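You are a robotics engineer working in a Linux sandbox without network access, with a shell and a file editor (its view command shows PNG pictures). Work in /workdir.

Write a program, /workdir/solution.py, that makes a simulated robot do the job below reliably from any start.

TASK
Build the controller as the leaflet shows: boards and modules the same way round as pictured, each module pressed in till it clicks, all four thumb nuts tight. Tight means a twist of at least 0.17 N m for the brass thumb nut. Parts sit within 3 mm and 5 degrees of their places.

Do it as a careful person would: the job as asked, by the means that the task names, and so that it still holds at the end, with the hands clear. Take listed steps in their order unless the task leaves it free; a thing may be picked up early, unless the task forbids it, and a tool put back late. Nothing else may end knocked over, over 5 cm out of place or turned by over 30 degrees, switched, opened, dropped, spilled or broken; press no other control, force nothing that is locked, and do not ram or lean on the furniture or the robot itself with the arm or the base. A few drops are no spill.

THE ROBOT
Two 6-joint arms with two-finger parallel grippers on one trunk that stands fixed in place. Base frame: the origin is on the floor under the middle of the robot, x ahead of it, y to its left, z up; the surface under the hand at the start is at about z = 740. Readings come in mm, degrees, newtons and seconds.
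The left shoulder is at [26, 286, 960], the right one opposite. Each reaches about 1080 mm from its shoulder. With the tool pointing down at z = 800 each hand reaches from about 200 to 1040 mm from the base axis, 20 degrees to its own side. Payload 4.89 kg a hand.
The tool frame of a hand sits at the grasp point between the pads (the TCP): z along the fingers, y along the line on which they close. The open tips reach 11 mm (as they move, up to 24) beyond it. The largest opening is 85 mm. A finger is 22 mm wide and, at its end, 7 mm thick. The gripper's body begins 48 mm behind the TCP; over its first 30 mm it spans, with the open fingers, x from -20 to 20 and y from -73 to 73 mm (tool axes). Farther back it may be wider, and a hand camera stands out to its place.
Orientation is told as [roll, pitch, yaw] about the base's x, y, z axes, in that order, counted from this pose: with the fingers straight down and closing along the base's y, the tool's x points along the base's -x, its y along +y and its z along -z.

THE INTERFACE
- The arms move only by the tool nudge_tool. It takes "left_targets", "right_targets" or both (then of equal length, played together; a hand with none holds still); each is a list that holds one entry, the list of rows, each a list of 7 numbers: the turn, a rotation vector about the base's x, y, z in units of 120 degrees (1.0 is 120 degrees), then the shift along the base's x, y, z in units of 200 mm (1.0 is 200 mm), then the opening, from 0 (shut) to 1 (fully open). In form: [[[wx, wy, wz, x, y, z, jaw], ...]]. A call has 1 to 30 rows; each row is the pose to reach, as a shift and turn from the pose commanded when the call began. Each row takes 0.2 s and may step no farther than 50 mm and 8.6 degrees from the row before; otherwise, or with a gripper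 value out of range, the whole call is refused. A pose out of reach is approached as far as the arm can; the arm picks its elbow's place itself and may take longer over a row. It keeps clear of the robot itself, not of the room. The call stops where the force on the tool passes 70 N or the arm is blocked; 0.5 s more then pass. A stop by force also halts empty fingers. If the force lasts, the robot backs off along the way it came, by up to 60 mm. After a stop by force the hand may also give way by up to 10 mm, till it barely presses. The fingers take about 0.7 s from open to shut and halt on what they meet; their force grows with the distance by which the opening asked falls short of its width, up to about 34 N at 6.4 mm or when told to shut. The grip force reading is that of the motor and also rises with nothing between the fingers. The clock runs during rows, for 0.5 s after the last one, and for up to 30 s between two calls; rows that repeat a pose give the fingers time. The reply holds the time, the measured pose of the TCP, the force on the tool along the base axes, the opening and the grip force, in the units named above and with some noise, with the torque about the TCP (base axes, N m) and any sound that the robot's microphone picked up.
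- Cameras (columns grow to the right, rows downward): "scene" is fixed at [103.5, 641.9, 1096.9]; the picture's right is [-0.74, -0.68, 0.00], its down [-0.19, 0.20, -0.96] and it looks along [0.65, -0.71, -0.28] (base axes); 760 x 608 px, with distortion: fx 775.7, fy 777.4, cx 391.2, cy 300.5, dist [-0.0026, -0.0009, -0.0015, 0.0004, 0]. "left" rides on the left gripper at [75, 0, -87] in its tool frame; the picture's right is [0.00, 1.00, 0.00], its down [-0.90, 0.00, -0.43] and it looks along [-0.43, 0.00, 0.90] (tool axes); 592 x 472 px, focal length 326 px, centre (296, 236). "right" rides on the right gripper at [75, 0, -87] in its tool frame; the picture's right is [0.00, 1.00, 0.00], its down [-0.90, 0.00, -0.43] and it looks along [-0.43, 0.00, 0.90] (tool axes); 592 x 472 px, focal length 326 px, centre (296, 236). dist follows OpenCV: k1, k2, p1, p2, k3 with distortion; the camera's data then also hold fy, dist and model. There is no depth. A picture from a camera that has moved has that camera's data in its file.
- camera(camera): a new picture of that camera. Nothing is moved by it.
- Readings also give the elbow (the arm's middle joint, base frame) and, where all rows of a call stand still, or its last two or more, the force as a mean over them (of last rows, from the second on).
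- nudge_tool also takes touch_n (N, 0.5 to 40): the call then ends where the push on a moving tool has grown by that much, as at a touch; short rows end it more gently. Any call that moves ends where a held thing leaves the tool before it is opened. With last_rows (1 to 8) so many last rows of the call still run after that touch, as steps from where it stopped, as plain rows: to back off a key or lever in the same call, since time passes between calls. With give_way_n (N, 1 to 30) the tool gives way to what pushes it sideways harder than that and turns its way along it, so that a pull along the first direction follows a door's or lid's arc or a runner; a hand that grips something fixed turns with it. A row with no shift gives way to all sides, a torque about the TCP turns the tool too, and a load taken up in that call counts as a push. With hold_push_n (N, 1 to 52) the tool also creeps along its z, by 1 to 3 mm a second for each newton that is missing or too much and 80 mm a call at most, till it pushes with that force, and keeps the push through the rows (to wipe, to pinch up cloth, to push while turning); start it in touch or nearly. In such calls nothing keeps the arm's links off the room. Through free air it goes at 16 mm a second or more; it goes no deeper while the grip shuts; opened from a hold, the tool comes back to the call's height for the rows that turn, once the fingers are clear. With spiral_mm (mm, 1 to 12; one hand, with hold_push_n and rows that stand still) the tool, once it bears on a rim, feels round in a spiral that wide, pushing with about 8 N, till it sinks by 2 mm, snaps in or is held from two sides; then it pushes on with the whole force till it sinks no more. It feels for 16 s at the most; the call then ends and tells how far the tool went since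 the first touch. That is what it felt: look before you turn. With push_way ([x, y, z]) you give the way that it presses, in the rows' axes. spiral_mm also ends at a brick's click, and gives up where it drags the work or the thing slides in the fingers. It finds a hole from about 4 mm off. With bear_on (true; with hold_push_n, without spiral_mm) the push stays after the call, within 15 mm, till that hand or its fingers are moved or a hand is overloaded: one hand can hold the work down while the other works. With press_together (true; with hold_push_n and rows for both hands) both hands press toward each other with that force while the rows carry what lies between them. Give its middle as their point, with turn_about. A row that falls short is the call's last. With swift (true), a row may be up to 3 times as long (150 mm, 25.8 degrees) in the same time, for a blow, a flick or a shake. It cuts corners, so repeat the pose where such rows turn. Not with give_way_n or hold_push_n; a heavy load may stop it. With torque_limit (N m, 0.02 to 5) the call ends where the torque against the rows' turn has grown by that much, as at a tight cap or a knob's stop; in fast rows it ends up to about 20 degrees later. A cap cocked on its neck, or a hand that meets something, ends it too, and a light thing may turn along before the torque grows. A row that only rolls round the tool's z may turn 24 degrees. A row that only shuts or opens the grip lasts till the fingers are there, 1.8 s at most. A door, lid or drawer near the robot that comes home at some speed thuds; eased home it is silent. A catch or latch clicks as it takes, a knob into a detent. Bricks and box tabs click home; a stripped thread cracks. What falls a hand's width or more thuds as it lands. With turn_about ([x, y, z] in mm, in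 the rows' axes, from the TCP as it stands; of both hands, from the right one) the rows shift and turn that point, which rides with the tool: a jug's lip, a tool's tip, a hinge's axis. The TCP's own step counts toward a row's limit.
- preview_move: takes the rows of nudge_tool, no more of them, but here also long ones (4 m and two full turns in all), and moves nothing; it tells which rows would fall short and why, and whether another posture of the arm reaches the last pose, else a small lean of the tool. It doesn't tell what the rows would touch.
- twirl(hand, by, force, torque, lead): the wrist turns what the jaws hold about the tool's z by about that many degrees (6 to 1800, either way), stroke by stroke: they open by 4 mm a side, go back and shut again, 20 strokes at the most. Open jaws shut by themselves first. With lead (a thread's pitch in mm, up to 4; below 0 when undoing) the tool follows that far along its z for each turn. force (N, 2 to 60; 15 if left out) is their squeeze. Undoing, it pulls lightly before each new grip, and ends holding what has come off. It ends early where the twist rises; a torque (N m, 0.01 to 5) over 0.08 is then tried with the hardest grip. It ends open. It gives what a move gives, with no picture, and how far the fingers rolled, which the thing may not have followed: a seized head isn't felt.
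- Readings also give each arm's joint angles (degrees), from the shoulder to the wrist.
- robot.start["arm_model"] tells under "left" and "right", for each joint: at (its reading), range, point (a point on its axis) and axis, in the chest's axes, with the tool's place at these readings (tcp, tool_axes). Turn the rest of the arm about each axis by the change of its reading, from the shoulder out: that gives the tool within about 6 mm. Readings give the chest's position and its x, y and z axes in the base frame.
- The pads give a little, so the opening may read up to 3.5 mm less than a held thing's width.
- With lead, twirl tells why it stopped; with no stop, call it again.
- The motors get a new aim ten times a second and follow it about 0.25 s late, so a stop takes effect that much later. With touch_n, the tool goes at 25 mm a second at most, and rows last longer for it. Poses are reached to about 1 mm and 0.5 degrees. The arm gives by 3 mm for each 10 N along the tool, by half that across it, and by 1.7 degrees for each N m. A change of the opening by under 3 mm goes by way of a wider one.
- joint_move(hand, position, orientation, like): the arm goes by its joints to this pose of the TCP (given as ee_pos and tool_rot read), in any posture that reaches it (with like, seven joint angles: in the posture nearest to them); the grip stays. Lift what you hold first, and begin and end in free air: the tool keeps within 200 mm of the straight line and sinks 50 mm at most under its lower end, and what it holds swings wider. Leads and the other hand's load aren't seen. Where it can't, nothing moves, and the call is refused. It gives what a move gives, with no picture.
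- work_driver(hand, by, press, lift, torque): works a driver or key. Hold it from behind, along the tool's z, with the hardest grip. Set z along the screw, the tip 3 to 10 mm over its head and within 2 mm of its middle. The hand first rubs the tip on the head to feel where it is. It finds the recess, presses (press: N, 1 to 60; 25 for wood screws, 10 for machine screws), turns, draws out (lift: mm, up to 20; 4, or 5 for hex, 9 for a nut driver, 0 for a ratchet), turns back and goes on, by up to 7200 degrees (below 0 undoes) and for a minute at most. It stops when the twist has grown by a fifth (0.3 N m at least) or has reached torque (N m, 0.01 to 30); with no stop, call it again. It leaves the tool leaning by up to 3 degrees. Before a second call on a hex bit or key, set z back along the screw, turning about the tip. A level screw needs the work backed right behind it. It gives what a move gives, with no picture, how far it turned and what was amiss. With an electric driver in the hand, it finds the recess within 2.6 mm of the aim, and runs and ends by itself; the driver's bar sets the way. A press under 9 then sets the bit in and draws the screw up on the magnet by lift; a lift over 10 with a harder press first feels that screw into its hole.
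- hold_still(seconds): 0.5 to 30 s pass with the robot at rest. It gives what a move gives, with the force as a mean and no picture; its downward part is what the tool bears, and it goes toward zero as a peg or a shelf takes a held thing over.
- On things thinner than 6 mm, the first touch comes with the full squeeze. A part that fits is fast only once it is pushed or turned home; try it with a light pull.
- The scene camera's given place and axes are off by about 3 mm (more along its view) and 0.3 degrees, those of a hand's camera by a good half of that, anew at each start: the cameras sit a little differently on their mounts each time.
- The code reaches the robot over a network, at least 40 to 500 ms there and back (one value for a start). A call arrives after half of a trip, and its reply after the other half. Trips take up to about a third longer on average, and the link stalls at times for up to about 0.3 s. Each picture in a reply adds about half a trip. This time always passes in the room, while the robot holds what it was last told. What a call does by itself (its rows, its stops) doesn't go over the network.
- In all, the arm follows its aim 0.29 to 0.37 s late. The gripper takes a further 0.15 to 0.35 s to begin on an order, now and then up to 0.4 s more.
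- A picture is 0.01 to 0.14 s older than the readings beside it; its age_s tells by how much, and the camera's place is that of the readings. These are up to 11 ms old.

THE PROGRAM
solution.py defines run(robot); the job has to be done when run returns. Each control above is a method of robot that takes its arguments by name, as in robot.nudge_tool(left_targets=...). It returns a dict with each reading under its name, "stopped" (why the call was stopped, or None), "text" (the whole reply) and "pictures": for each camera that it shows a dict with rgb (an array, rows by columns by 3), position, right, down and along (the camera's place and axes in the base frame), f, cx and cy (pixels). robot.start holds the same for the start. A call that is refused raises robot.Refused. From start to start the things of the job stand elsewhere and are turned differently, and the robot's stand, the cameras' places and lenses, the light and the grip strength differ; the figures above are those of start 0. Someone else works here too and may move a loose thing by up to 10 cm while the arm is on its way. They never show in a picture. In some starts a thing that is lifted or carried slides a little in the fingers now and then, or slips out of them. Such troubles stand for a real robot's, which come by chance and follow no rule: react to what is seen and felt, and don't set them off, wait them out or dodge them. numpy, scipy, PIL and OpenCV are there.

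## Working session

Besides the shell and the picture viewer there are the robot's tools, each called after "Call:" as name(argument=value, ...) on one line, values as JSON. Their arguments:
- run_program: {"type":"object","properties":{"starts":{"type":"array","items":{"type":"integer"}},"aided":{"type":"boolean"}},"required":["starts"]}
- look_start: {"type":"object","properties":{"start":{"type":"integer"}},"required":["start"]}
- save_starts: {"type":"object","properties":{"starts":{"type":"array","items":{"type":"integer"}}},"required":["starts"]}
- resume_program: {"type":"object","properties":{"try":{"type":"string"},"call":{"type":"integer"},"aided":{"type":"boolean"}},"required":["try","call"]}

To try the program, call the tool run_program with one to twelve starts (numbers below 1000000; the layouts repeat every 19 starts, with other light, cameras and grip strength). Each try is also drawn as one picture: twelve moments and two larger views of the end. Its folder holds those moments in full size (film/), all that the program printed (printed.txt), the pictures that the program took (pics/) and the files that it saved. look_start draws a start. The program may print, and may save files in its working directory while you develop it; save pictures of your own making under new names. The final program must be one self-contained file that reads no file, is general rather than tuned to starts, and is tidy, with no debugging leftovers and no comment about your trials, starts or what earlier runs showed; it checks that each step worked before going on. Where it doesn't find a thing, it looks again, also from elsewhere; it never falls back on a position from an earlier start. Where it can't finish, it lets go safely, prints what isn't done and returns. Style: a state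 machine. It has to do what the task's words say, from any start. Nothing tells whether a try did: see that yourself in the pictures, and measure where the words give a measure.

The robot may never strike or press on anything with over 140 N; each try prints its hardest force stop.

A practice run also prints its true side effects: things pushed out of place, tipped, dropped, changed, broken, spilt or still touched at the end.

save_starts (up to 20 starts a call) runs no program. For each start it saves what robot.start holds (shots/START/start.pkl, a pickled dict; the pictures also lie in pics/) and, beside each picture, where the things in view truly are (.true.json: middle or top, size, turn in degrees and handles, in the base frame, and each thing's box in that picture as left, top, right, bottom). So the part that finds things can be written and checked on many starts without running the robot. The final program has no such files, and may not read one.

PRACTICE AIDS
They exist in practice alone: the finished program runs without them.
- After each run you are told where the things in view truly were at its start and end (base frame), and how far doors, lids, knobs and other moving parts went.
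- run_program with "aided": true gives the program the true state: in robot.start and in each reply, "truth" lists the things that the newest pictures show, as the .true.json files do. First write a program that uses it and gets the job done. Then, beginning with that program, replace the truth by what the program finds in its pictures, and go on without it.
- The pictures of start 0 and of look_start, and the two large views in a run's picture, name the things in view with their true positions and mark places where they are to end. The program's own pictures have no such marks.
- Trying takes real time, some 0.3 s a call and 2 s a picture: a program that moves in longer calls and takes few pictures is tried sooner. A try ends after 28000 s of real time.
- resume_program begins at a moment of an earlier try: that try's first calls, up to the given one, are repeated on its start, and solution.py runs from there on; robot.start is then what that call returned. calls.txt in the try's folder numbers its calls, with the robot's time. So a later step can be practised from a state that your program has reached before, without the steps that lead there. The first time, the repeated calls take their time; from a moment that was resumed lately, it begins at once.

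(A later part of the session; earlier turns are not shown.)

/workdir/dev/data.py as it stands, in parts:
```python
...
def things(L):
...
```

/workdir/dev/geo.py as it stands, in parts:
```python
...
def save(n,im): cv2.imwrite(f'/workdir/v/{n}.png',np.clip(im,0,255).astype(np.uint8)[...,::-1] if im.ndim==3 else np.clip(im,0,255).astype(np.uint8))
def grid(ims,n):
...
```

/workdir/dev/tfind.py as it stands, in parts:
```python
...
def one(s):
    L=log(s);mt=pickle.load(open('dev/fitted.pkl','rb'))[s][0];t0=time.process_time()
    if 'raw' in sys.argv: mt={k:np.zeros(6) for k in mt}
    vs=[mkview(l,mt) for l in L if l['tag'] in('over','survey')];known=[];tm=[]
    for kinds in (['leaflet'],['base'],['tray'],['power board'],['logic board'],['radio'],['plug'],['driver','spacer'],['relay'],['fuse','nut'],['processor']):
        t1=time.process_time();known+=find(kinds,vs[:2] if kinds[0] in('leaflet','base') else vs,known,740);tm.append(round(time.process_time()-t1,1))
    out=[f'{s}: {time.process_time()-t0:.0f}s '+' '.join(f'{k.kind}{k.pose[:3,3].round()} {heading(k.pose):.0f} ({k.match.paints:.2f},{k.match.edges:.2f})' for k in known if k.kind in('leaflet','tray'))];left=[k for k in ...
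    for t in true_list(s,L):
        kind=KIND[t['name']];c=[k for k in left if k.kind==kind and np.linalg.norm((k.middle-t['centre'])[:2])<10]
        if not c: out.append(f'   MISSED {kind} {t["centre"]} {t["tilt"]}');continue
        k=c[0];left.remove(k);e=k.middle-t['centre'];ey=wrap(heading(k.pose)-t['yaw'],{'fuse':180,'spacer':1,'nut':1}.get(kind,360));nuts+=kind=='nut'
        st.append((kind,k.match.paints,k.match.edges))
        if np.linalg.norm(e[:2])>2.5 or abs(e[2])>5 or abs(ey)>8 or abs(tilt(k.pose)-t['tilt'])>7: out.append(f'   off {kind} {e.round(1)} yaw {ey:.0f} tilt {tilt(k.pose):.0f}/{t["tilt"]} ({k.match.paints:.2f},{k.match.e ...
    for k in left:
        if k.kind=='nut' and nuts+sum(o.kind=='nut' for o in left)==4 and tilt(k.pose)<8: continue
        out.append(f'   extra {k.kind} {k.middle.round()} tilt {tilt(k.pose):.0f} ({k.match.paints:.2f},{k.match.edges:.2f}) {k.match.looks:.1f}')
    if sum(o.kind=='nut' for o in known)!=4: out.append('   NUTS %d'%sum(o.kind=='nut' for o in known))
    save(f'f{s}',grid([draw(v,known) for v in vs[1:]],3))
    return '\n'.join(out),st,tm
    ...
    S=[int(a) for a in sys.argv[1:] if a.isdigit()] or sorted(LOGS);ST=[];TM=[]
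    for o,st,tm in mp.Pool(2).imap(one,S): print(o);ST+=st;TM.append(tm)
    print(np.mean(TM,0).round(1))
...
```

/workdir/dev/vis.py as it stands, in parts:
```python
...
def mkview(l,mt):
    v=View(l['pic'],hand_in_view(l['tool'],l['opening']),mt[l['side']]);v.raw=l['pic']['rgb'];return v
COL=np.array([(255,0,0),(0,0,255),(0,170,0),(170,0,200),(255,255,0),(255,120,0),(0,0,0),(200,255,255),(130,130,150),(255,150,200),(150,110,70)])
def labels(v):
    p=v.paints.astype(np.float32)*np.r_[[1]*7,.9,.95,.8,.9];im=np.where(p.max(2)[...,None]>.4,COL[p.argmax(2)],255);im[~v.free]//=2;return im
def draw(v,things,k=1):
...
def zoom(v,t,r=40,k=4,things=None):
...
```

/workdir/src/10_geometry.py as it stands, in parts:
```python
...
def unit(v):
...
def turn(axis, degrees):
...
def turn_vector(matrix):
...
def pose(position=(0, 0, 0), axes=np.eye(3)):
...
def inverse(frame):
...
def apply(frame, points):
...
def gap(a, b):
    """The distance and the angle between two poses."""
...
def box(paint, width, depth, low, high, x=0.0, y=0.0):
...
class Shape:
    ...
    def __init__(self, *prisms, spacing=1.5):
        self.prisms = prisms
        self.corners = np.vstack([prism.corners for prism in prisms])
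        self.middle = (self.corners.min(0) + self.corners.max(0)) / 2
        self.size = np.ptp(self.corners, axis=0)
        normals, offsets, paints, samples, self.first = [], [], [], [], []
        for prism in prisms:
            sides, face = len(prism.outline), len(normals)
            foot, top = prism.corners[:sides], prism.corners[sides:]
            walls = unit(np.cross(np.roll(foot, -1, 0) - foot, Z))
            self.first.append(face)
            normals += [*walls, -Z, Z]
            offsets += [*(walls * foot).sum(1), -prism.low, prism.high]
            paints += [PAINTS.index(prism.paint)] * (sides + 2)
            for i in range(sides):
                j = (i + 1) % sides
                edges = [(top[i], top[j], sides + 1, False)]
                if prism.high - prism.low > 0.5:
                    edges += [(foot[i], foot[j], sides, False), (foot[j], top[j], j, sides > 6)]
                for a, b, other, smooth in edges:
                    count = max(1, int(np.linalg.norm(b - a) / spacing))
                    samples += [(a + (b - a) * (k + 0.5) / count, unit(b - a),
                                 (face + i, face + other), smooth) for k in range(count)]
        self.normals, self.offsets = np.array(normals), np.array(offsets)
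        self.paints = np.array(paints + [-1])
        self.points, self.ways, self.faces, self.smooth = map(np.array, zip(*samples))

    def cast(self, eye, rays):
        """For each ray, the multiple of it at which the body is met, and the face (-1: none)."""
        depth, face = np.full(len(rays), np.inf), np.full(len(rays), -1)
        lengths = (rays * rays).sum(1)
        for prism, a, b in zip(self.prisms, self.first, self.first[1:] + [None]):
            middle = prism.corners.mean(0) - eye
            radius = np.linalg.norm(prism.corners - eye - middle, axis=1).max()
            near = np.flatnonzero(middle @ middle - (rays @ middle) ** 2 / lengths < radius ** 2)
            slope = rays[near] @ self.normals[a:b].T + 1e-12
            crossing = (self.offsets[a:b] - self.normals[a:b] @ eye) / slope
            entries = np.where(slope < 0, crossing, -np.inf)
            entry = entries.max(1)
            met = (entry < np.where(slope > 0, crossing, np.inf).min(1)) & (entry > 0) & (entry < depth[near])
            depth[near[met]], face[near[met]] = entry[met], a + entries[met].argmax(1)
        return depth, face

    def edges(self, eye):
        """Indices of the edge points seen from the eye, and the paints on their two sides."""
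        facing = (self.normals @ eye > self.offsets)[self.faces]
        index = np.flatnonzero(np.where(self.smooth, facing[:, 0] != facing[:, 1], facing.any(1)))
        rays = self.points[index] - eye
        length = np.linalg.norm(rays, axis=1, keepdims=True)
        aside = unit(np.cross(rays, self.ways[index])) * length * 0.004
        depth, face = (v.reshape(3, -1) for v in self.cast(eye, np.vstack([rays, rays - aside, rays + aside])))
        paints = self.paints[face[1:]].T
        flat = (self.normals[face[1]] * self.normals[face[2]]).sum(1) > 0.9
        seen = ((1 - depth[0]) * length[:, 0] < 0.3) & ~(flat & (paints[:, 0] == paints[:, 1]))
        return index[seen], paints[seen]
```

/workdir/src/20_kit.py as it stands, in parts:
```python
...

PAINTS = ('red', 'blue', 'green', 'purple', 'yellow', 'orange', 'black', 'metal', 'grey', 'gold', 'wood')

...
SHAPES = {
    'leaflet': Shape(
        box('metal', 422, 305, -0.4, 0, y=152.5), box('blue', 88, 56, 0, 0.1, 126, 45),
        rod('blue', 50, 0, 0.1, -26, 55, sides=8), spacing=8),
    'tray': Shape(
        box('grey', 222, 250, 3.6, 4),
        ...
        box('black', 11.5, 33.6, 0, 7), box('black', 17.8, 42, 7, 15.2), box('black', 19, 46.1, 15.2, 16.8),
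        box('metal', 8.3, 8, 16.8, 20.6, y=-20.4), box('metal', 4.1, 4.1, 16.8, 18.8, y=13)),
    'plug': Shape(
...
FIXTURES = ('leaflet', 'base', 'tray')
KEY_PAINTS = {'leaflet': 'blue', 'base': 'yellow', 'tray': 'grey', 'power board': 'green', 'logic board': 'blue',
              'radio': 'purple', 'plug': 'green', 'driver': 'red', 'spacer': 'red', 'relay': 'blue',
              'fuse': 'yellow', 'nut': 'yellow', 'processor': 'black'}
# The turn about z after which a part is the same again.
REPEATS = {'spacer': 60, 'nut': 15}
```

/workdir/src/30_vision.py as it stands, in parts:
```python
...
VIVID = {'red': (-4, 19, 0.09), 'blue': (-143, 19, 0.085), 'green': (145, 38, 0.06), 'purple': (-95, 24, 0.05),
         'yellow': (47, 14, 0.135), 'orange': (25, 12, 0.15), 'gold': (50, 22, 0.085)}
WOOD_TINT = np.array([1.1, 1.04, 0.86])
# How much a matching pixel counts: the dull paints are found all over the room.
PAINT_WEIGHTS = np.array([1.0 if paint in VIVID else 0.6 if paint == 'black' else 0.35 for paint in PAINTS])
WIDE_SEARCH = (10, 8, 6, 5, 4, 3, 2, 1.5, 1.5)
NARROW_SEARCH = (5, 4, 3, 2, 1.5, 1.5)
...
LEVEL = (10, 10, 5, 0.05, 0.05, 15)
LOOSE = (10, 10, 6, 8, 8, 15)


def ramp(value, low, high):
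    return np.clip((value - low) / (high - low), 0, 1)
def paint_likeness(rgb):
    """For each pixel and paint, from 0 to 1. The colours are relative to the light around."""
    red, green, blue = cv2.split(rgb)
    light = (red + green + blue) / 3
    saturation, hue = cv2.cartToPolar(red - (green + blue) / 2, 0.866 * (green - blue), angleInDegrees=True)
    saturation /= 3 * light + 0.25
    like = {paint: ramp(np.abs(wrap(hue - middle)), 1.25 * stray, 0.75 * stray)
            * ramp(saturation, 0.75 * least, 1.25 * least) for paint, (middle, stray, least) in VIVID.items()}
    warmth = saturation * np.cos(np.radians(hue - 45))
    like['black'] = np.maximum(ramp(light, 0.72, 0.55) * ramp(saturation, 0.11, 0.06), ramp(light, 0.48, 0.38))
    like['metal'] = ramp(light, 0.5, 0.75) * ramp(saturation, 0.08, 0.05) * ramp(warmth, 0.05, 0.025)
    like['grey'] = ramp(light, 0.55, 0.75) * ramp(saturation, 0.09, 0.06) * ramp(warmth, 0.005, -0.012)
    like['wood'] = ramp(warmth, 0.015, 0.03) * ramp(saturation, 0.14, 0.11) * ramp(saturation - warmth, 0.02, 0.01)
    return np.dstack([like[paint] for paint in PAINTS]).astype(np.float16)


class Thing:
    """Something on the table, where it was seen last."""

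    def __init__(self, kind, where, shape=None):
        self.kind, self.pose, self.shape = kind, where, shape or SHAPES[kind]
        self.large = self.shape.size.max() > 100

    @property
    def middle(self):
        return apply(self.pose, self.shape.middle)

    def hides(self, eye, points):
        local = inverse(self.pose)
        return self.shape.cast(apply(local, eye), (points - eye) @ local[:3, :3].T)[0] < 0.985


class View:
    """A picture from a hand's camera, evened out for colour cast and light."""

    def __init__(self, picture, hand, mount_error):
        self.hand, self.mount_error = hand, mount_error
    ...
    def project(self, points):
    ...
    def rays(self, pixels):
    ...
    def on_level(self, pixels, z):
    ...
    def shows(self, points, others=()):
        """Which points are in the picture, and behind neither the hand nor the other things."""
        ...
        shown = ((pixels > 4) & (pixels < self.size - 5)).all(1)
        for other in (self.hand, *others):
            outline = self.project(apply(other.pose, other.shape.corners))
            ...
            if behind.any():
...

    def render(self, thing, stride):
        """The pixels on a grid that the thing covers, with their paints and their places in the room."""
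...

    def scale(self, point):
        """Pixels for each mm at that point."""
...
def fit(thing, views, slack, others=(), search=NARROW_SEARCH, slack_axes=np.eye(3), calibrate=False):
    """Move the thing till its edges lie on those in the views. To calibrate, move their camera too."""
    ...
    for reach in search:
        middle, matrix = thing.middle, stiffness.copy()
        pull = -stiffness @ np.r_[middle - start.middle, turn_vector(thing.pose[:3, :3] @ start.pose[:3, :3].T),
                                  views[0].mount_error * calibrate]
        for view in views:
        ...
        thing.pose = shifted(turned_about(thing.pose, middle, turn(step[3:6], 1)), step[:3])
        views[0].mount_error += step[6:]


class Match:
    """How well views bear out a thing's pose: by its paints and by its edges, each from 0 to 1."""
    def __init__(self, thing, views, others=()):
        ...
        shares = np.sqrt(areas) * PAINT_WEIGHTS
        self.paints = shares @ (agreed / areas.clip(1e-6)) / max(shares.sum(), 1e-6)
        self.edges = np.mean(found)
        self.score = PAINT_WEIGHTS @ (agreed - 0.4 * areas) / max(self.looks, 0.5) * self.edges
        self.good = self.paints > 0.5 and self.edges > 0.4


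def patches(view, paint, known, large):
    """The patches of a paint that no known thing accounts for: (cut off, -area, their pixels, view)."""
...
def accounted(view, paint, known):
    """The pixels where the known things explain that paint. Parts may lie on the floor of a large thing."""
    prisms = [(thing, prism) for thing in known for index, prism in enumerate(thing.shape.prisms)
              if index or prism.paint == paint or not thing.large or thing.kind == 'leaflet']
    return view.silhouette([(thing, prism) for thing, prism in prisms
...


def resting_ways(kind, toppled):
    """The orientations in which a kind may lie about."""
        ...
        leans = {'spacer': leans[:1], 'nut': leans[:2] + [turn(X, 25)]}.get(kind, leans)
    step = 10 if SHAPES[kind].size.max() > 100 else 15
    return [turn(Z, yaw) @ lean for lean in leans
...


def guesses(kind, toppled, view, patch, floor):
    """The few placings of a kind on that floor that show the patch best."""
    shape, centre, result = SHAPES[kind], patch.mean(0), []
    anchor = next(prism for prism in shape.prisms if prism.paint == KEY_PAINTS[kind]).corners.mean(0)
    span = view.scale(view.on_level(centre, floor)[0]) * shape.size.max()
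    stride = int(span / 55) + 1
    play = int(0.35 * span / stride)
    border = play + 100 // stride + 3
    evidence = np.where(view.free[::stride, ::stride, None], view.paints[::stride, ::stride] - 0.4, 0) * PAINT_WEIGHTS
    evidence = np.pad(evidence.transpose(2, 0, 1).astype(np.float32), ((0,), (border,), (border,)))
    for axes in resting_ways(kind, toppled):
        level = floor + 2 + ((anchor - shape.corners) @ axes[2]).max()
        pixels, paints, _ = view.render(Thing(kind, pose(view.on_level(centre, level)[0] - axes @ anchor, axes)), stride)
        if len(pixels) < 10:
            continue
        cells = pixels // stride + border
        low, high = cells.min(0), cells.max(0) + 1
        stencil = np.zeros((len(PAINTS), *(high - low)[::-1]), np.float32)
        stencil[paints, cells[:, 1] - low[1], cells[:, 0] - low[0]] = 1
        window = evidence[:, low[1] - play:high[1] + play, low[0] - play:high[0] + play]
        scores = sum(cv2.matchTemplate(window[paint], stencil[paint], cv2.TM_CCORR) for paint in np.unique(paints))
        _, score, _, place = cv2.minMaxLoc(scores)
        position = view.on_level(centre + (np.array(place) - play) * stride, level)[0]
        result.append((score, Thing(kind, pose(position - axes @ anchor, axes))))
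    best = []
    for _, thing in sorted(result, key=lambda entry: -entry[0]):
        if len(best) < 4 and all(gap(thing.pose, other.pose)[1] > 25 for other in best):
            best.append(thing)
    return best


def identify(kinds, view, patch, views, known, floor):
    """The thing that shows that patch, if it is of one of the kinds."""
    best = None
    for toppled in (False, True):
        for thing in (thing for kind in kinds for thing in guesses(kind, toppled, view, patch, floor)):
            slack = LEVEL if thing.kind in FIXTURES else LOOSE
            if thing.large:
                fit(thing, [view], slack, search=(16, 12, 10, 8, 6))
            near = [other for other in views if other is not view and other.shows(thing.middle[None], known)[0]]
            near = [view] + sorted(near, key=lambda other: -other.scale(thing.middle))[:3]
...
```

```bash
cd /workdir; export OMP_NUM_THREADS=1 OPENBLAS_NUM_THREADS=1; cat > /tmp/p.py <<'E'
from dev.tfind import *
import cProfile,pstats
p=cProfile.Profile();r=p.runcall(one,2);print(r[0],r[2]);pstats.Stats(p).sort_stats('cumtime').print_stats(22)
E
timeout 400 python -c "exec(open('/tmp/p.py').read())" | cut -c1-170
```

```text
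2: 187s leaflet[808. -91. 744.] 153 (0.69,0.44) tray[ 676. -200.  740.] -90 (0.77,0.59)
   off base [-1.2 -1.   4.5] yaw -179 tilt 0/0 (0.63,0.87) 1.1
   off spacer [ 3.   0.3 -1.9] yaw -0 tilt 0/0 (0.94,0.94) 3.0
   off processor [ 2.1 -6.  -1.1] yaw -16 tilt 5/0 (0.75,0.46) 4.0
   extra relay [922.  90. 760.] tilt 169 (0.51,0.52) 1.0
   extra relay [920.  99. 756.] tilt 93 (0.61,0.77) 0.4
   extra fuse [644.  68. 757.] tilt 178 (0.64,0.45) 4.0
   extra fuse [668.  93. 752.] tilt 5 (0.53,0.49) 3.4
   extra processor [638. 317. 753.] tilt 5 (0.61,0.41) 2.9
   extra processor [775. 183. 749.] tilt 170 (0.92,0.43) 3.8
   extra processor [567. 193. 747.] tilt 5 (0.78,0.42) 3.9
   extra processor [1276. -260.  753.] tilt 0 (0.86,0.81) 0.1
   extra processor [1276. -418.  753.] tilt 0 (0.86,0.72) 0.1 [0.5, 2.2, 3.5, 1.8, 1.9, 11.5, 29.2, 11.4, 25.9, 37.5, 60.3]
         41929891 function calls (41929849 primitive calls) in 197.641 seconds

   Ordered by: cumulative time
   List reduced from 354 to 22 due to restriction <22>

   ncalls  tottime  percall  cumtime  percall filename:lineno(function)
        1    0.003    0.003  197.641  197.641 /workdir/dev/tfind.py:6(one)
       11    0.018    0.002  195.577   17.780 /workdir/src/30_vision.py:293(find)
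      105    0.096    0.001  194.430    1.852 /workdir/src/30_vision.py:274(identify)
    17998   13.621    0.001   81.920    0.005 /workdir/src/30_vision.py:130(edges)
      873    1.954    0.002   76.954    0.088 /workdir/src/30_vision.py:157(fit)
     1040    0.241    0.000   66.940    0.064 /workdir/src/30_vision.py:278(<genexpr>)
      228   13.632    0.060   66.699    0.293 /workdir/src/30_vision.py:243(guesses)
    57813   31.730    0.001   64.371    0.001 /workdir/src/10_geometry.py:125(cast)
    28342    3.853    0.000   52.034    0.002 /workdir/src/30_vision.py:105(shows)
      849    0.436    0.001   33.096    0.039 /workdir/src/30_vision.py:184(__init__)
    16118    2.145    0.000   29.910    0.002 /workdir/src/30_vision.py:116(render)
    18268    2.557    0.000   29.684    0.002 /workdir/src/10_geometry.py:141(edges)
  3380264   24.936    0.000   24.936    0.000 {method 'reduce' of 'numpy.ufunc' objects}
   344759    4.001    0.000   22.070    0.000 /workdir/src/30_vision.py:85(project)
    23427    0.376    0.000   21.717    0.001 /workdir/src/30_vision.py:49(hides)
   513939    2.696    0.000   16.291    0.000 /workdir/src/30_vision.py:81(camera)
    13593    0.364    0.000   13.616    0.001 {built-in method builtins.sum}
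    43985    0.249    0.000   13.252    0.000 /workdir/src/30_vision.py:263(<genexpr>)
    30396   13.003    0.000   13.003    0.000 {matchTemplate}
  1117698    0.890    0.000   10.328    0.000 {method 'max' of 'numpy.ndarray' objects}
   533642    9.583    0.000    9.855    0.000 /workdir/src/10_geometry.py:22(turn)
```

```bash
cd /workdir && python - <<'E'
s=open('src/10_geometry.py').read()
a=s.index("        depth, face = np.full(len(rays), np.inf)");b=s.index("    def edges(self, eye):")
s=s[:a]+'''        heights = self.offsets - self.normals @ eye + 1e-9
        nearness = (self.normals / heights[:, None]).astype(np.float32) @ rays.T.astype(np.float32)
        nearest, face = np.zeros(len(rays), np.float32), np.full(len(rays), -1)
        for faces in self.faces_of_prisms:
            front, back = faces[heights[faces] < 0], faces[heights[faces] > 0]
            entry = nearness[front].min(0, initial=1e6)
            met = np.flatnonzero(entry > np.maximum(nearness[back].max(0), nearest))
            if len(met) and len(front):
                nearest[met], face[met] = entry[met], front[nearness[front[None], met[:, None]].argmin(1)]
        return 1 / nearest.clip(1e-9).astype(float), face

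'''+s[b:]
s=s.replace("normals, offsets, paints, samples, self.first = [], [], [], [], []","normals, offsets, paints, samples, self.faces_of_prisms = [], [], [], [], []")
s=s.replace("self.first.append(face)","self.faces_of_prisms.append(face + np.arange(sides + 2))")
s=s.replace("""        self.size = np.ptp(self.corners, axis=0)
""","""        self.size = np.ptp(self.corners, axis=0)
        self.radius = np.linalg.norm(self.size) / 2
        self.large = self.radius > 50
""")
open('src/10_geometry.py','w').write(s)

s=open('src/30_vision.py').read()
a=s.index("class Thing:");b=s.index("class View:")
s=s[:a]+'''class Thing:
    """Something in the room, where it was seen last."""

    def __init__(self, kind, where, shape=None):
        self.kind, self.pose, self.shape = kind, where, shape or SHAPES[kind]
        self.match = None

    @property
    def middle(self):
        return apply(self.pose, self.shape.middle)


'''+s[b:]
s=s.replace('''    @property
    def camera(self):
        return self.given @ pose(self.mount_error[:3], turn(self.mount_error[3:], 1))
''','''    @property
    def camera(self):
        return self.given @ self.mount_error
''')
a=s.index("        for other in (self.hand, *others):");b=s.index("    def render(")
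s=s[:a]+'''        rays = points - eye
        ways = unit(rays)
        for other in (self.hand, *others):
            middle = other.middle - eye
            behind = shown & (middle @ middle - (ways @ middle) ** 2 < other.shape.radius ** 2)
            if behind.any():
                depth, _ = other.shape.cast(apply(inverse(other.pose), eye), rays[behind] @ other.pose[:3, :3])
                shown[behind] = depth > 0.985
        return shown

'''+s[b:]
s=s.replace('''        middle, matrix = thing.middle, stiffness.copy()
''','''        middle, matrix, error = thing.middle, stiffness.copy(), views[0].mount_error
''').replace("views[0].mount_error * calibrate]","error[:3, 3] * calibrate, turn_vector(error[:3, :3]) * calibrate]").replace("views[0].mount_error += step[6:]","error[:] = error @ pose(step[6:9], turn(step[9:], 1))")
s=s.replace('''        self.paints = shares @ (agreed / areas.clip(1e-6)) / max(shares.sum(), 1e-6)
''','''        self.paints = np.exp(shares @ np.log((agreed / areas.clip(1e-6)).clip(0.05)) / max(shares.sum(), 1e-6))
''')
s=s.replace('''        self.score = PAINT_WEIGHTS @ (agreed - 0.4 * areas) / max(self.looks, 0.5) * self.edges
        self.good = self.paints > 0.5 and self.edges > 0.4
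''','''        self.quality = self.paints * self.edges * min(1.0, 0.7 + 0.2 * self.looks)
        self.score = self.quality * PAINT_WEIGHTS @ (agreed - 0.4 * areas) / max(self.looks, 0.5)
        key = PAINTS.index(KEY_PAINTS[thing.kind])
        self.good = self.quality > 0.27 and self.looks > 0.3 and agreed[key] >= 0.45 * areas[key]
''')
s=s.replace("not thing.large or","not thing.shape.large or")
s=s.replace("step = 10 if SHAPES[kind].size.max() > 100 else 15","step = 10 if SHAPES[kind].large else 20")
s=s[:s.index("def guesses(")]+'''def guesses(kind, toppled, view, patch, floor):
    """Placings of a kind on that floor that would show the patch, as (score, thing)."""
    shape, centre, result = SHAPES[kind], patch.mean(0), []
    anchor = next(prism for prism in shape.prisms if prism.paint == KEY_PAINTS[kind]).corners.mean(0)
    span = view.scale(view.on_level(centre, floor)[0]) * shape.size.max()
    stride = int(span / 50) + 1
    play = int(0.3 * span / stride)
    border = play + 100 // stride + 3
    weights = PAINT_WEIGHTS * np.where((np.array(PAINTS) == KEY_PAINTS[kind]) & (kind in ('base', 'leaflet')), 4, 1)
    evidence = {paint: np.pad((view.paints[::stride, ::stride, paint] - 0.4) * view.free[::stride, ::stride]
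                              * weights[paint], border).astype(np.float32) for paint in set(shape.paints[:-1])}
    for axes in resting_ways(kind, toppled):
        level = floor + 2 + ((anchor - shape.corners) @ axes[2]).max()
        thing = Thing(kind, pose(view.on_level(centre, level)[0] - axes @ anchor, axes))
        pixels, paints, _ = view.render(thing, stride)
        if len(pixels) < 10:
            continue
        cells = pixels // stride + border
        low, high = cells.min(0), cells.max(0) + 1
        stencil = np.full((high - low)[::-1], -1)
        stencil[cells[:, 1] - low[1], cells[:, 0] - low[0]] = paints
        window = np.s_[low[1] - play:high[1] + play, low[0] - play:high[0] + play]
        _, score, _, place = cv2.minMaxLoc(sum(
            cv2.matchTemplate(evidence[paint][window], np.float32(stencil == paint), cv2.TM_CCORR)
            for paint in np.unique(paints)))
        thing.pose[:3, 3] = view.on_level(centre + (np.array(place) - play) * stride, level)[0] - axes @ anchor
        if score > (0 if shape.large else 0.1 * weights[paints].sum()):
            result.append((score * stride ** 2, thing))
    return result


def likeliest(scored):
    """The few best guesses that differ from each other."""
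    scored, chosen = sorted(scored, key=lambda entry: -entry[0]), []
    for score, thing in scored:
        rivals = [other for other in chosen if other.kind == thing.kind]
        if (score > 0.6 * scored[0][0] and len(rivals) < 3
                and all(gap(thing.pose, other.pose)[1] > 45 for other in rivals)):
            chosen.append(thing)
    return chosen


def identify(kinds, view, patch, views, known, floor):
    """The thing that shows that patch, if it is of one of the kinds."""
    best, large = None, SHAPES[kinds[0]].large
    for toppled in (False, True):
        for thing in likeliest([guess for kind in kinds for guess in guesses(kind, toppled, view, patch, floor)]):
            slack = LEVEL if thing.kind in FIXTURES else LOOSE
            probes = apply(thing.pose, thing.shape.points[::5])
            near = [other for other in views if other is not view and other.shows(probes).mean() > 0.25]
            near = [view] + sorted(near, key=lambda other: -other.scale(thing.middle))[:2]
            fit(thing, [view], slack, search=(16, 12, 10, 8) if large else ())
            fit(thing, near, slack, search=WIDE_SEARCH if large else NARROW_SEARCH)
            thing.match = Match(thing, near, known)
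            if thing.match.good and (best is None or thing.match.score > best.match.score * (1 + 0.1 * toppled)):
                best = thing
        if large or best and best.match.quality > SURE:
            break
    return best


def find(wanted, views, known, floor):
    """What the views show besides the known things. Wanted: how many of each kind, all of one key paint."""
    kinds, found, tried = list(wanted), [], []
    paint = KEY_PAINTS[kinds[0]]
    seen = [entry for view in views for entry in patches(view, paint, known, SHAPES[kinds[0]].large)]
    for _, area, patch, view in sorted(seen, key=lambda entry: entry[:2]):
        sure = [thing for thing in found if thing.match.quality > SURE]
        if all(sum(thing.kind == kind for thing in sure) >= wanted[kind] for kind in kinds):
            break
        patch = patch[~accounted(view, paint, sure)[patch[:, 1], patch[:, 0]]]
        if len(patch) < max(35, -0.25 * area):
            continue
        tried.append(view.on_level(patch.mean(0), floor + 15)[0])
        if (np.linalg.norm(tried - tried[-1], axis=1) < 20).sum() <= 2:
            found += filter(None, [identify(kinds, view, patch, views, known + sure, floor)])
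    kept = []
    for thing in sorted(found, key=lambda thing: -thing.match.quality):
        if (sum(other.kind == thing.kind for other in kept) < wanted[thing.kind]
                and all(np.linalg.norm(other.middle - thing.middle) > 14 for other in kept)):
            kept.append(thing)
    return kept

'''
s=s.replace("LOOSE = (10, 10, 6, 8, 8, 15)\n","LOOSE = (10, 10, 6, 8, 8, 15)\n# The quality of a match from which on no better one is looked for.\nSURE = 0.55\n")
open('src/30_vision.py','w').write(s)
s=open('dev/vis.py').read()
s=s.replace("mt[l['side']]);","pose(mt[l['side']][:3],turn(mt[l['side']][3:],1)));").replace("t.large","t.shape.large")
open('dev/vis.py','w').write(s)
s=open('dev/tfind.py').read()
s=s.replace("known+=find(kinds,vs[:2] if kinds[0] in('leaflet','base') else vs","known+=find({k:dict(plug=2,driver=2,spacer=4,nut=4).get(k,1) for k in kinds},vs[:2] if kinds[0] in('leaflet','base') else vs").replace("print(o);","print(o,flush=True);")
open('dev/tfind.py','w').write(s)
E
export OMP_NUM_THREADS=1 OPENBLAS_NUM_THREADS=1; timeout 400 python -c "exec(open('/tmp/p.py').read())" | cut -c1-170
```

```text
2: 23s leaflet[846.  76. 745.] -91 (0.69,0.88) tray[ 679. -201.  740.] -90 (0.88,0.84)
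   off processor [ 0.1  6.4 -5.1] yaw -154 tilt 92/0 (0.70,0.42) 2.9 [1.2, 1.2, 1.1, 0.7, 0.6, 0.2, 1.3, 2.8, 0.3, 1.2, 11.8]
         5654488 function calls (5654479 primitive calls) in 23.916 seconds

   Ordered by: cumulative time
   List reduced from 356 to 22 due to restriction <22>

   ncalls  tottime  percall  cumtime  percall filename:lineno(function)
        1    0.001    0.001   23.916   23.916 /workdir/dev/tfind.py:6(one)
       11    0.009    0.001   22.478    2.043 /workdir/src/30_vision.py:307(find)
       60    0.014    0.000   21.787    0.363 /workdir/src/30_vision.py:288(identify)
      107    1.690    0.016   10.325    0.096 /workdir/src/30_vision.py:246(guesses)
      328    0.278    0.001    8.801    0.027 /workdir/src/30_vision.py:158(fit)
     3253    2.279    0.001    8.180    0.003 /workdir/src/30_vision.py:131(edges)
    13257    2.540    0.000    4.416    0.000 /workdir/src/10_geometry.py:127(cast)
     4382    0.065    0.000    4.010    0.001 {built-in method builtins.sum}
    13342    0.117    0.000    3.944    0.000 /workdir/src/30_vision.py:268(<genexpr>)
     9102    3.827    0.000    3.827    0.000 {matchTemplate}
     4672    0.555    0.000    3.501    0.001 /workdir/src/30_vision.py:117(render)
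     5213    0.378    0.000    2.540    0.000 /workdir/src/30_vision.py:103(shows)
     3442    0.383    0.000    2.272    0.001 /workdir/src/10_geometry.py:140(edges)
      164    0.063    0.000    2.243    0.014 /workdir/src/30_vision.py:185(__init__)
   296455    1.421    0.000    1.421    0.000 {method 'reduce' of 'numpy.ufunc' objects}
       10    0.000    0.000    1.005    0.100 /workdir/dev/vis.py:6(mkview)
       10    0.004    0.000    0.944    0.094 /workdir/src/30_vision.py:55(__init__)
    13330    0.304    0.000    0.875    0.000 /workdir/src/30_vision.py:87(rays)
    22075    0.238    0.000    0.803    0.000 /workdir/src/30_vision.py:83(project)
       10    0.066    0.007    0.762    0.076 /workdir/src/30_vision.py:24(paint_likeness)
     3240    0.735    0.000    0.735    0.000 {remap}
```

```bash
cd /workdir; export OMP_NUM_THREADS=1 OPENBLAS_NUM_THREADS=1; time timeout 550 python -m dev.tfind
```

```text
1: 23s tray[ 679. -200.  740.] -90 (0.90,0.83)
   off plug [ 1.6 -1.1  1.9] yaw 0 tilt 171/0 (0.60,0.83) 3.0
2: 27s leaflet[846.  76. 745.] -91 (0.69,0.88) tray[ 679. -201.  740.] -90 (0.88,0.84)
   off processor [ 0.1  6.4 -5.1] yaw -154 tilt 92/0 (0.70,0.42) 2.9
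3: 21s tray[ 628. -249.  740.] -102 (0.92,0.83)
   off base [-0.9  0.   6.1] yaw -0 tilt 0/0 (0.85,0.88) 1.9
4: 18s leaflet[954.  82. 743.] -89 (0.66,0.88) tray[ 778. -200.  740.] -90 (0.91,0.79)
   MISSED base [768.0, 40.0, 775.0] 0
5: 19s leaflet[951. 104. 742.] -90 (0.66,0.87) tray[ 785. -195.  740.] -88 (0.90,0.81)
   MISSED base [768.0, 40.0, 775.0] 0
   off plug [1.7 0.3 0.1] yaw -3 tilt 177/0 (0.50,0.74) 3.0
6: 16s leaflet[892.  64. 742.] -90 (0.69,0.89) tray[ 728. -200.  739.] -90 (0.89,0.75)
   off base [-3.4  0.4  3.8] yaw -0 tilt 0/0 (0.84,0.92) 1.0
   off spacer [ 3.   1.6 -2.2] yaw 0 tilt 1/0 (0.79,0.89) 3.0
   off plug [-2.5 -0.1  1.3] yaw 2 tilt 3/0 (0.49,0.65) 2.2
7: 11s leaflet[927. 115. 744.] -89 (0.65,0.87) tray[ 778. -201.  739.] -90 (0.89,0.84)
8: 44s leaflet[851.  61. 746.] -89 (0.66,0.79) tray[ 679. -200.  739.] -90 (0.87,0.72)
   MISSED base [604.0, 58.0, 775.0] 0
   off plug [0.5 0.4 4.7] yaw -178 tilt 178/0 (0.65,0.70) 3.0
   off plug [1.7 0.9 1.6] yaw 178 tilt 174/0 (0.65,0.60) 2.2
   off nut [2.4 0.8 0.2] yaw -0 tilt 175/30 (0.63,0.56) 3.0
10: 35s tray[ 696. -186.  740.] -91 (0.89,0.81)
   off plug [-0.  -0.1  4.5] yaw -1 tilt 172/0 (0.49,0.71) 3.0
   extra nut [ 809. -202.  752.] tilt 10 (0.72,0.86) 2.2
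   extra nut [ 639. -162.  753.] tilt 178 (0.74,0.78) 3.0
12: 24s tray[ 628. -251.  739.] -90 (0.92,0.74)
13: 12s leaflet[848.  39. 745.] -90 (0.67,0.87) tray[ 678. -200.  740.] -90 (0.90,0.83)
   off spacer [ 2.5  0.6 -2.1] yaw 0 tilt 0/0 (0.94,0.86) 3.0
   off nut [ 1.3 -0.9  1. ] yaw -0 tilt 7/17 (0.80,0.80) 2.3
14: 28s tray[ 678. -250.  740.] -90 (0.89,0.82)
   off logic board [-2.3 -1.1 -0.5] yaw -0 tilt 0/0 (0.75,0.88) 2.8
15: 17s leaflet[946.  34. 742.] 109 (0.83,0.87) tray[ 728. -200.  741.] -90 (0.89,0.80)
   off base [-0.7 -1.2  5.8] yaw -0 tilt 0/0 (0.85,0.92) 1.8
   off plug [1.5 0.5 1.6] yaw -178 tilt 175/0 (0.52,0.76) 3.0
   extra nut [ 754. -321.  752.] tilt 30 (0.81,0.86) 2.3
16: 26s leaflet[842.  78. 745.] -90 (0.66,0.87) tray[ 679. -200.  740.] -90 (0.89,0.78)
17: 24s leaflet[975. 107. 742.] 120 (0.83,0.97) tray[ 678. -200.  740.] -90 (0.86,0.66)
   off processor [-0.6  1.7  1.5] yaw 21 tilt 85/87 (0.94,0.67) 2.2
   off plug [0.7 1.  3.3] yaw -179 tilt 178/0 (0.61,0.78) 3.0
18: 22s leaflet[892.  26. 736.] -87 (0.65,0.70) tray[ 727. -250.  739.] -90 (0.89,0.74)
   MISSED processor [637.0, -315.0, 754.0] 0
   off plug [-0.8  0.9  1. ] yaw 7 tilt 168/0 (0.54,0.62) 3.0
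   extra nut [ 659. -127.  748.] tilt 173 (0.83,0.75) 3.0
   extra processor [799. 169. 746.] tilt 180 (0.94,0.45) 2.9
[1.  0.5 2.5 0.7 0.8 0.2 3.7 3.9 1.  1.7 6.1]
base 13 [[0.74, 0.76, 0.84], [0.75, 0.87, 0.91]]
power board 16 [[0.85, 0.87, 0.88], [0.84, 0.88, 0.91]]
logic board 16 [[0.72, 0.75, 0.77], [0.78, 0.82, 0.86]]
driver 32 [[0.39, 0.42, 0.52], [0.79, 0.83, 0.87]]
fuse 16 [[0.6, 0.74, 0.82], [0.72, 0.76, 0.86]]
relay 16 [[0.67, 0.69, 0.78], [0.75, 0.83, 0.88]]
spacer 64 [[0.7, 0.79, 0.86], [0.57, 0.68, 0.8]]
nut 20 [[0.63, 0.69, 0.78], [0.56, 0.8, 0.88]]
radio 16 [[0.7, 0.71, 0.74], [0.8, 0.84, 0.88]]
processor 15 [[0.68, 0.68, 0.78], [0.42, 0.63, 0.77]]
plug 32 [[0.4, 0.49, 0.53], [0.6, 0.7, 0.83]]
real	3m34.238s
user	6m14.119s
sys	0m1.641s
```

```bash
cd /workdir && cat > /tmp/a.py <<'E'
from dev.vis import *
F=pickle.load(open('dev/fitted.pkl','rb'));ims=[]
for s in (2,18,8):
    L=log(s);mt,res=F[s];t=Thing('processor',[r[1] for r in res if r[0]=='processor'][0]);a=[];b=[]
    for l in L:
        if l['tag'] not in('over','survey','c11'):continue
        v=mkview(l,mt)
        if not v.shows(t.middle[None])[0]: continue
        m=Match(t,[v]);print(s,round(m.paints,2),round(m.edges,2))
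        a.append(zoom(v,t,36,3,[]));v.raw=labels(v).astype(np.uint8);b.append(zoom(v,t,36,3,[]))
    z=[a[0]*0]*7;ims+=(a+z)[:7]+(b+z)[:7]
save('a',grid(ims,7))
E
python -c "exec(open('/tmp/a.py').read())" | tr '\n' ';'
```

```text
2 0.73 0.62;2 0.77 0.68;2 0.68 0.45;2 0.51 0.39;2 0.9 0.56;2 0.71 0.45;2 0.64 0.37;18 0.64 0.84;18 0.76 0.78;18 0.24 0.4;18 0.32 0.38;18 0.67 0.77;18 0.73 0.8;18 0.58 0.68;8 0.64 0.71;8 0.73 0.58;8 0.7 0.77;8 0.59 0.65;8 0.7 0.4;8 0.72 0.88;8 0.72 0.61;
```

View /workdir/v/a.png

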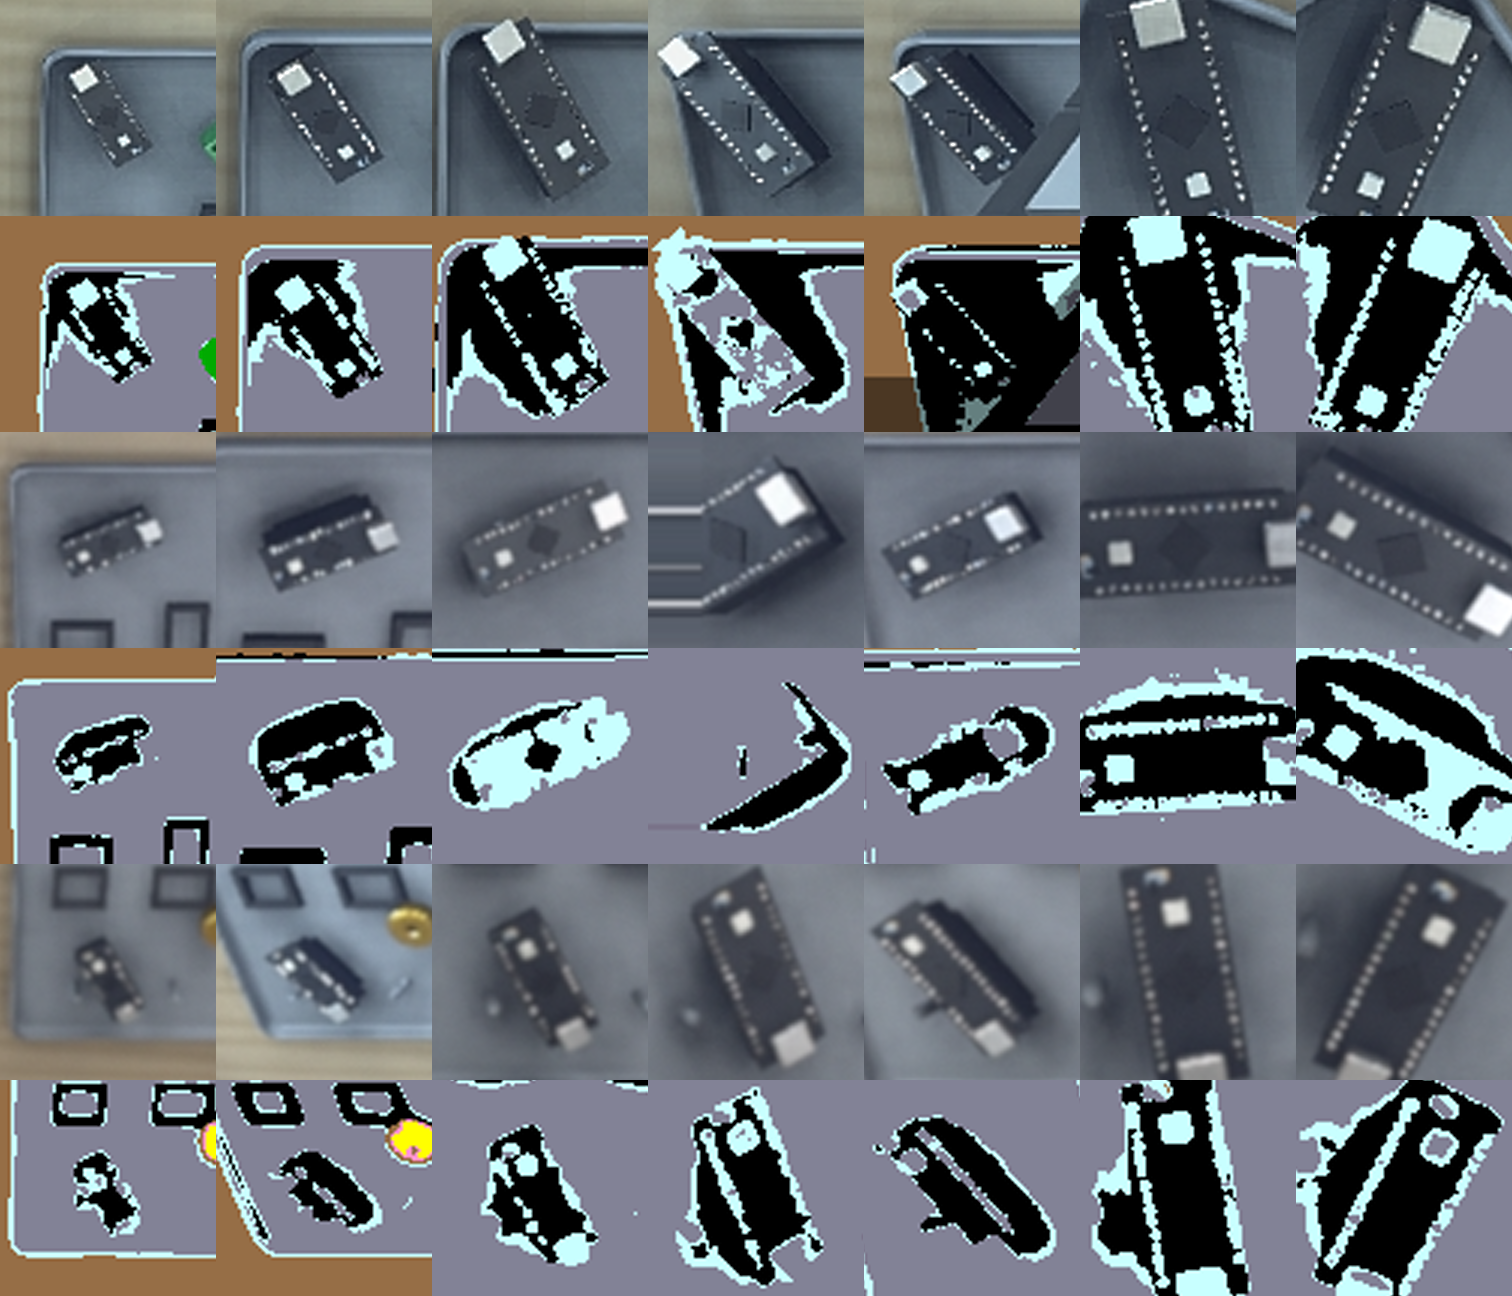

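```bash
cd /workdir && cat > /tmp/a.py <<'E'
from dev.vis import *
F=pickle.load(open('dev/fitted.pkl','rb'));A={}
for s in (1,2,3,5,7,10,13,15,16,18):
    L=log(s);mt,res=F[s]
    for r in res:
        z={'processor':16.8,'fuse':27.7,'driver':10.6,'radio':16.6}.get(r[0])
        if not z: continue
        t=Thing(r[0],r[1]);vs=[mkview(l,mt) for l in L if l['tag']==r[2]]
        for v in vs:
            fit(t,[v],(2,2,.3,.3,.3,3),search=(2,1.5,1.5))
            xs=np.arange(-20,20,.1);ys=np.arange(28,-28,-.1);g=np.stack([*np.meshgrid(xs,ys),np.full((len(ys),len(xs)),z)],-1)
            A.setdefault(r[0],[]).append(cv2.remap(v.raw,v.project(apply(t.pose,g)).astype(np.float32),None,cv2.INTER_CUBIC))
ims=[]
for k,a in A.items():
    im=np.mean(a,0)*1.2
    if k=='fuse': pickle.dump(im,open('/tmp/fuse.pkl','wb'));f=im[230:330,120:280];f=np.hstack([up(f,5),up(128+2*(f-f[::-1,::-1]),5)])
    for x in range(-20,20,5):
        for y in range(-25,26,5): cv2.drawMarker(im,(200+x*10,280-y*10),(0,255,0),0,5)
    ims.append(im)
for x in range(-8,8):
    for y in range(-5,6):
        for o in (400,1200): cv2.drawMarker(f,(o+x*50,250-y*50),(0,255,0) if x and y else (255,0,0),0,5)
save('a',np.vstack([np.hstack(ims),f]))
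E
python -c "exec(open('/tmp/a.py').read())"
```

```text
(no output)
```

View /workdir/v/a.png

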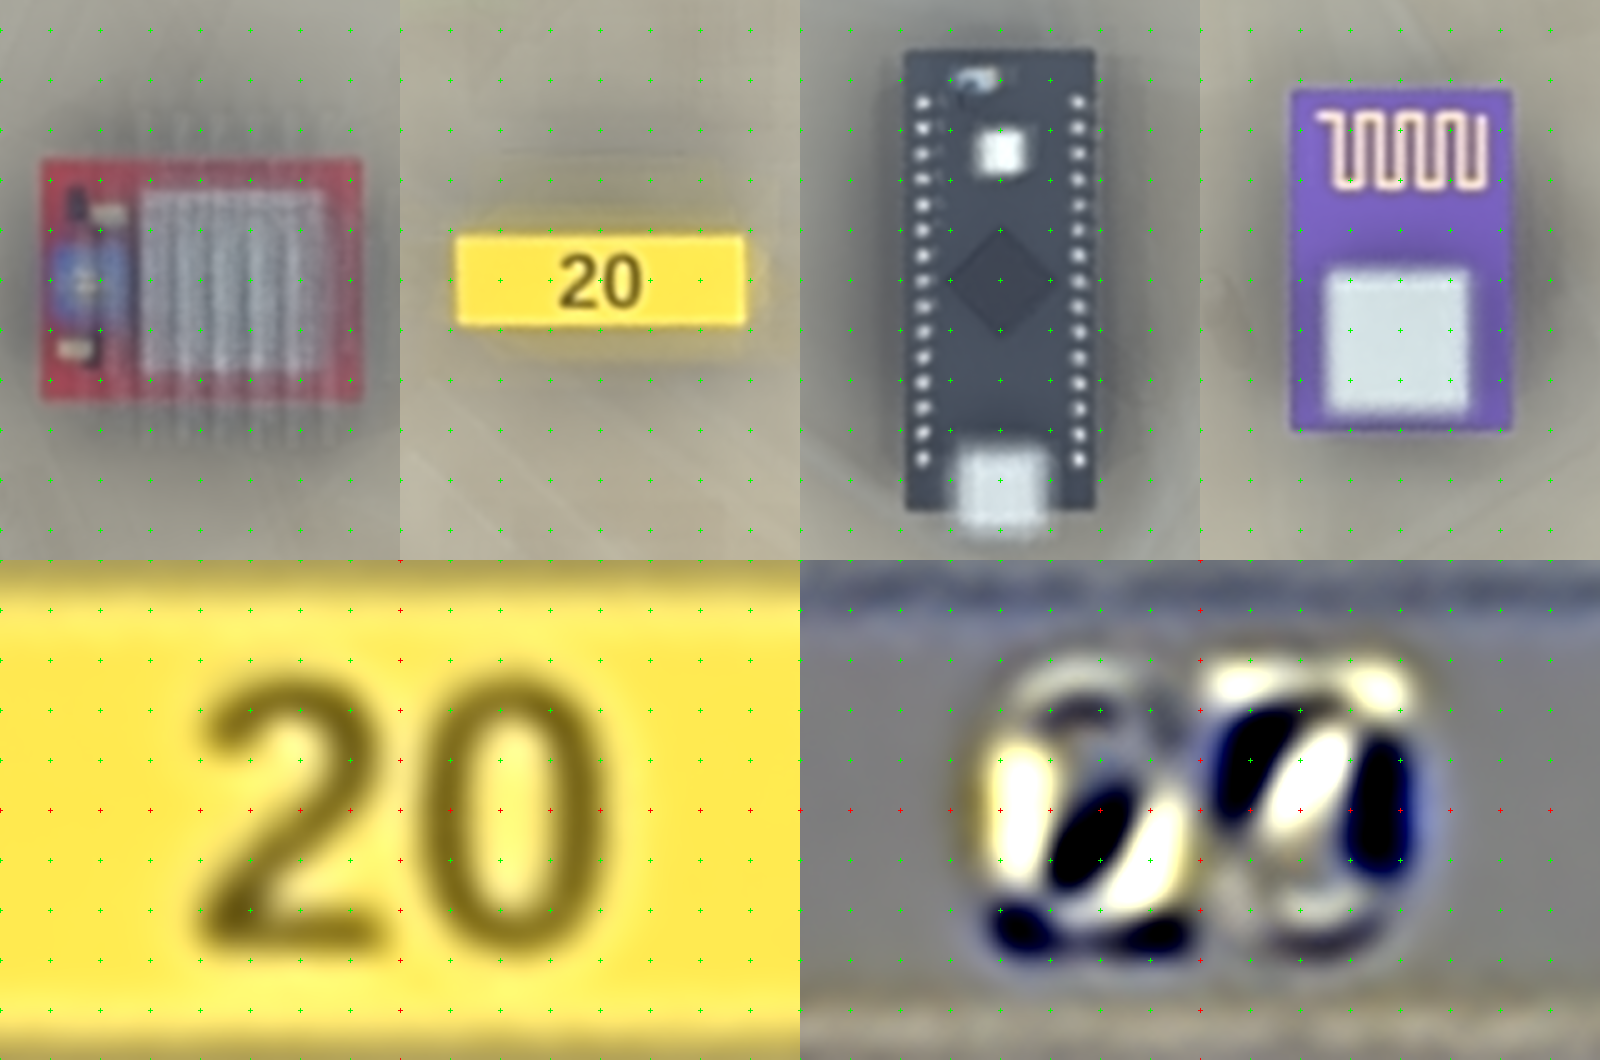

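```bash
cd /workdir && python - <<'E'
s=open('src/20_kit.py').read()
s=s.replace("'gold', 'wood')","'gold', 'silver', 'wood')")
s=s.replace("box('metal', 8.3, 8, 16.8, 20.6, y=-20.4), box('metal', 4.1, 4.1, 16.8, 18.8, y=13)),","box('silver', 8.3, 8, 16.8, 20.6, y=-20.4), box('silver', 4.1, 4.1, 16.8, 18.8, y=13),\n        *[box('silver', 1.6, 37, 16.8, 16.9, x=x) for x in (-7.8, 7.8)]),")
s=s.replace("# The turn about z","# Where the fuse's print has ink, but would have none if it were turned end for end.\nFUSE_INK = np.array([[3.6, -0.7], [3.6, 0.7], [1.0, 0.9], [-2.2, -0.55], [-3.5, -2.4], [-1.0, -2.4]])\n# The turn about z")
open('src/20_kit.py','w').write(s)
s=open('src/30_vision.py').read()
s=s.replace("'orange': (25, 12, 0.15)","'orange': (30, 24, 0.11)")
s=s.replace("PAINT_WEIGHTS = np.array([1.0 if paint in VIVID else 0.6 if paint == 'black' else 0.35 for paint in PAINTS])",
"PAINT_WEIGHTS = np.array([{'black': 0.6, 'metal': 0.35, 'grey': 0.35, 'silver': 2.5, 'orange': 2}.get(paint, 1)\n                          for paint in PAINTS])")
s=s.replace("ramp(light, 0.72, 0.55) * ramp(saturation, 0.11, 0.06)","ramp(light, 0.82, 0.55) * ramp(saturation, 0.11, 0.06)")
s=s.replace("    like['wood'] =","""    around = cv2.medianBlur((light * 100).clip(1, 255).astype(np.uint8), 41) / np.float32(100)
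    like['silver'] = ramp(light / around, 1.0, 1.25) * ramp(saturation, 0.06, 0.035)
    like['wood'] =""")
s=s.replace("(agreed / areas.clip(1e-6)).clip(0.05)","(agreed / areas.clip(1e-6)).clip(0.15)")
s=s.replace("self.score = self.quality * PAINT_WEIGHTS","self.score = self.edges * PAINT_WEIGHTS")
s=s.replace("(1 + 0.1 * toppled)","(1 + 0.2 * toppled)")
open('src/30_vision.py','w').write(s)
s=open('dev/vis.py').read()
s=s.replace("(255,150,200),","(255,150,200),(0,255,255),").replace(".9,.95,.8,.9]",".9,.95,.8,1.5,.9]")
open('dev/vis.py','w').write(s)
E
cat > /tmp/a.py <<'E'
from dev.vis import *
ims=[]
for f,o in (('005_start0/power',20),('006_start0/logic',21),('005_start0/drv',16),('005_start0/fuse',7),('006_start0/sp1',10),('006_start0/nut',22)):
    c=ld(f'runs/{f}_hover.pkl');A=pose(c['position'],np.stack([c['right'],c['down'],c['along']],1))
    tool=A@inverse(pose([75,0,-88],np.array([[0,1,0],[-.903,0,-.43],[-.43,0,.903]]).T))
    x=np.array([-0.34,-0.35,-0.66,0.14,-0.01,0.10] if o in(20,21) else [-1.1,0.5,-4.0,0.2,-0.2,-0.05])
    v=mkview(dict(pic=c,tool=tool,opening=o,side=0),[x]);im=c['rgb'].copy();im[cv2.Canny(v.free.astype(np.uint8)*255,1,1)>0]=(255,0,255);ims.append(im)
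save('a',grid(ims,3))
E
python -c "exec(open('/tmp/a.py').read())"
```

```text
(no output)
```

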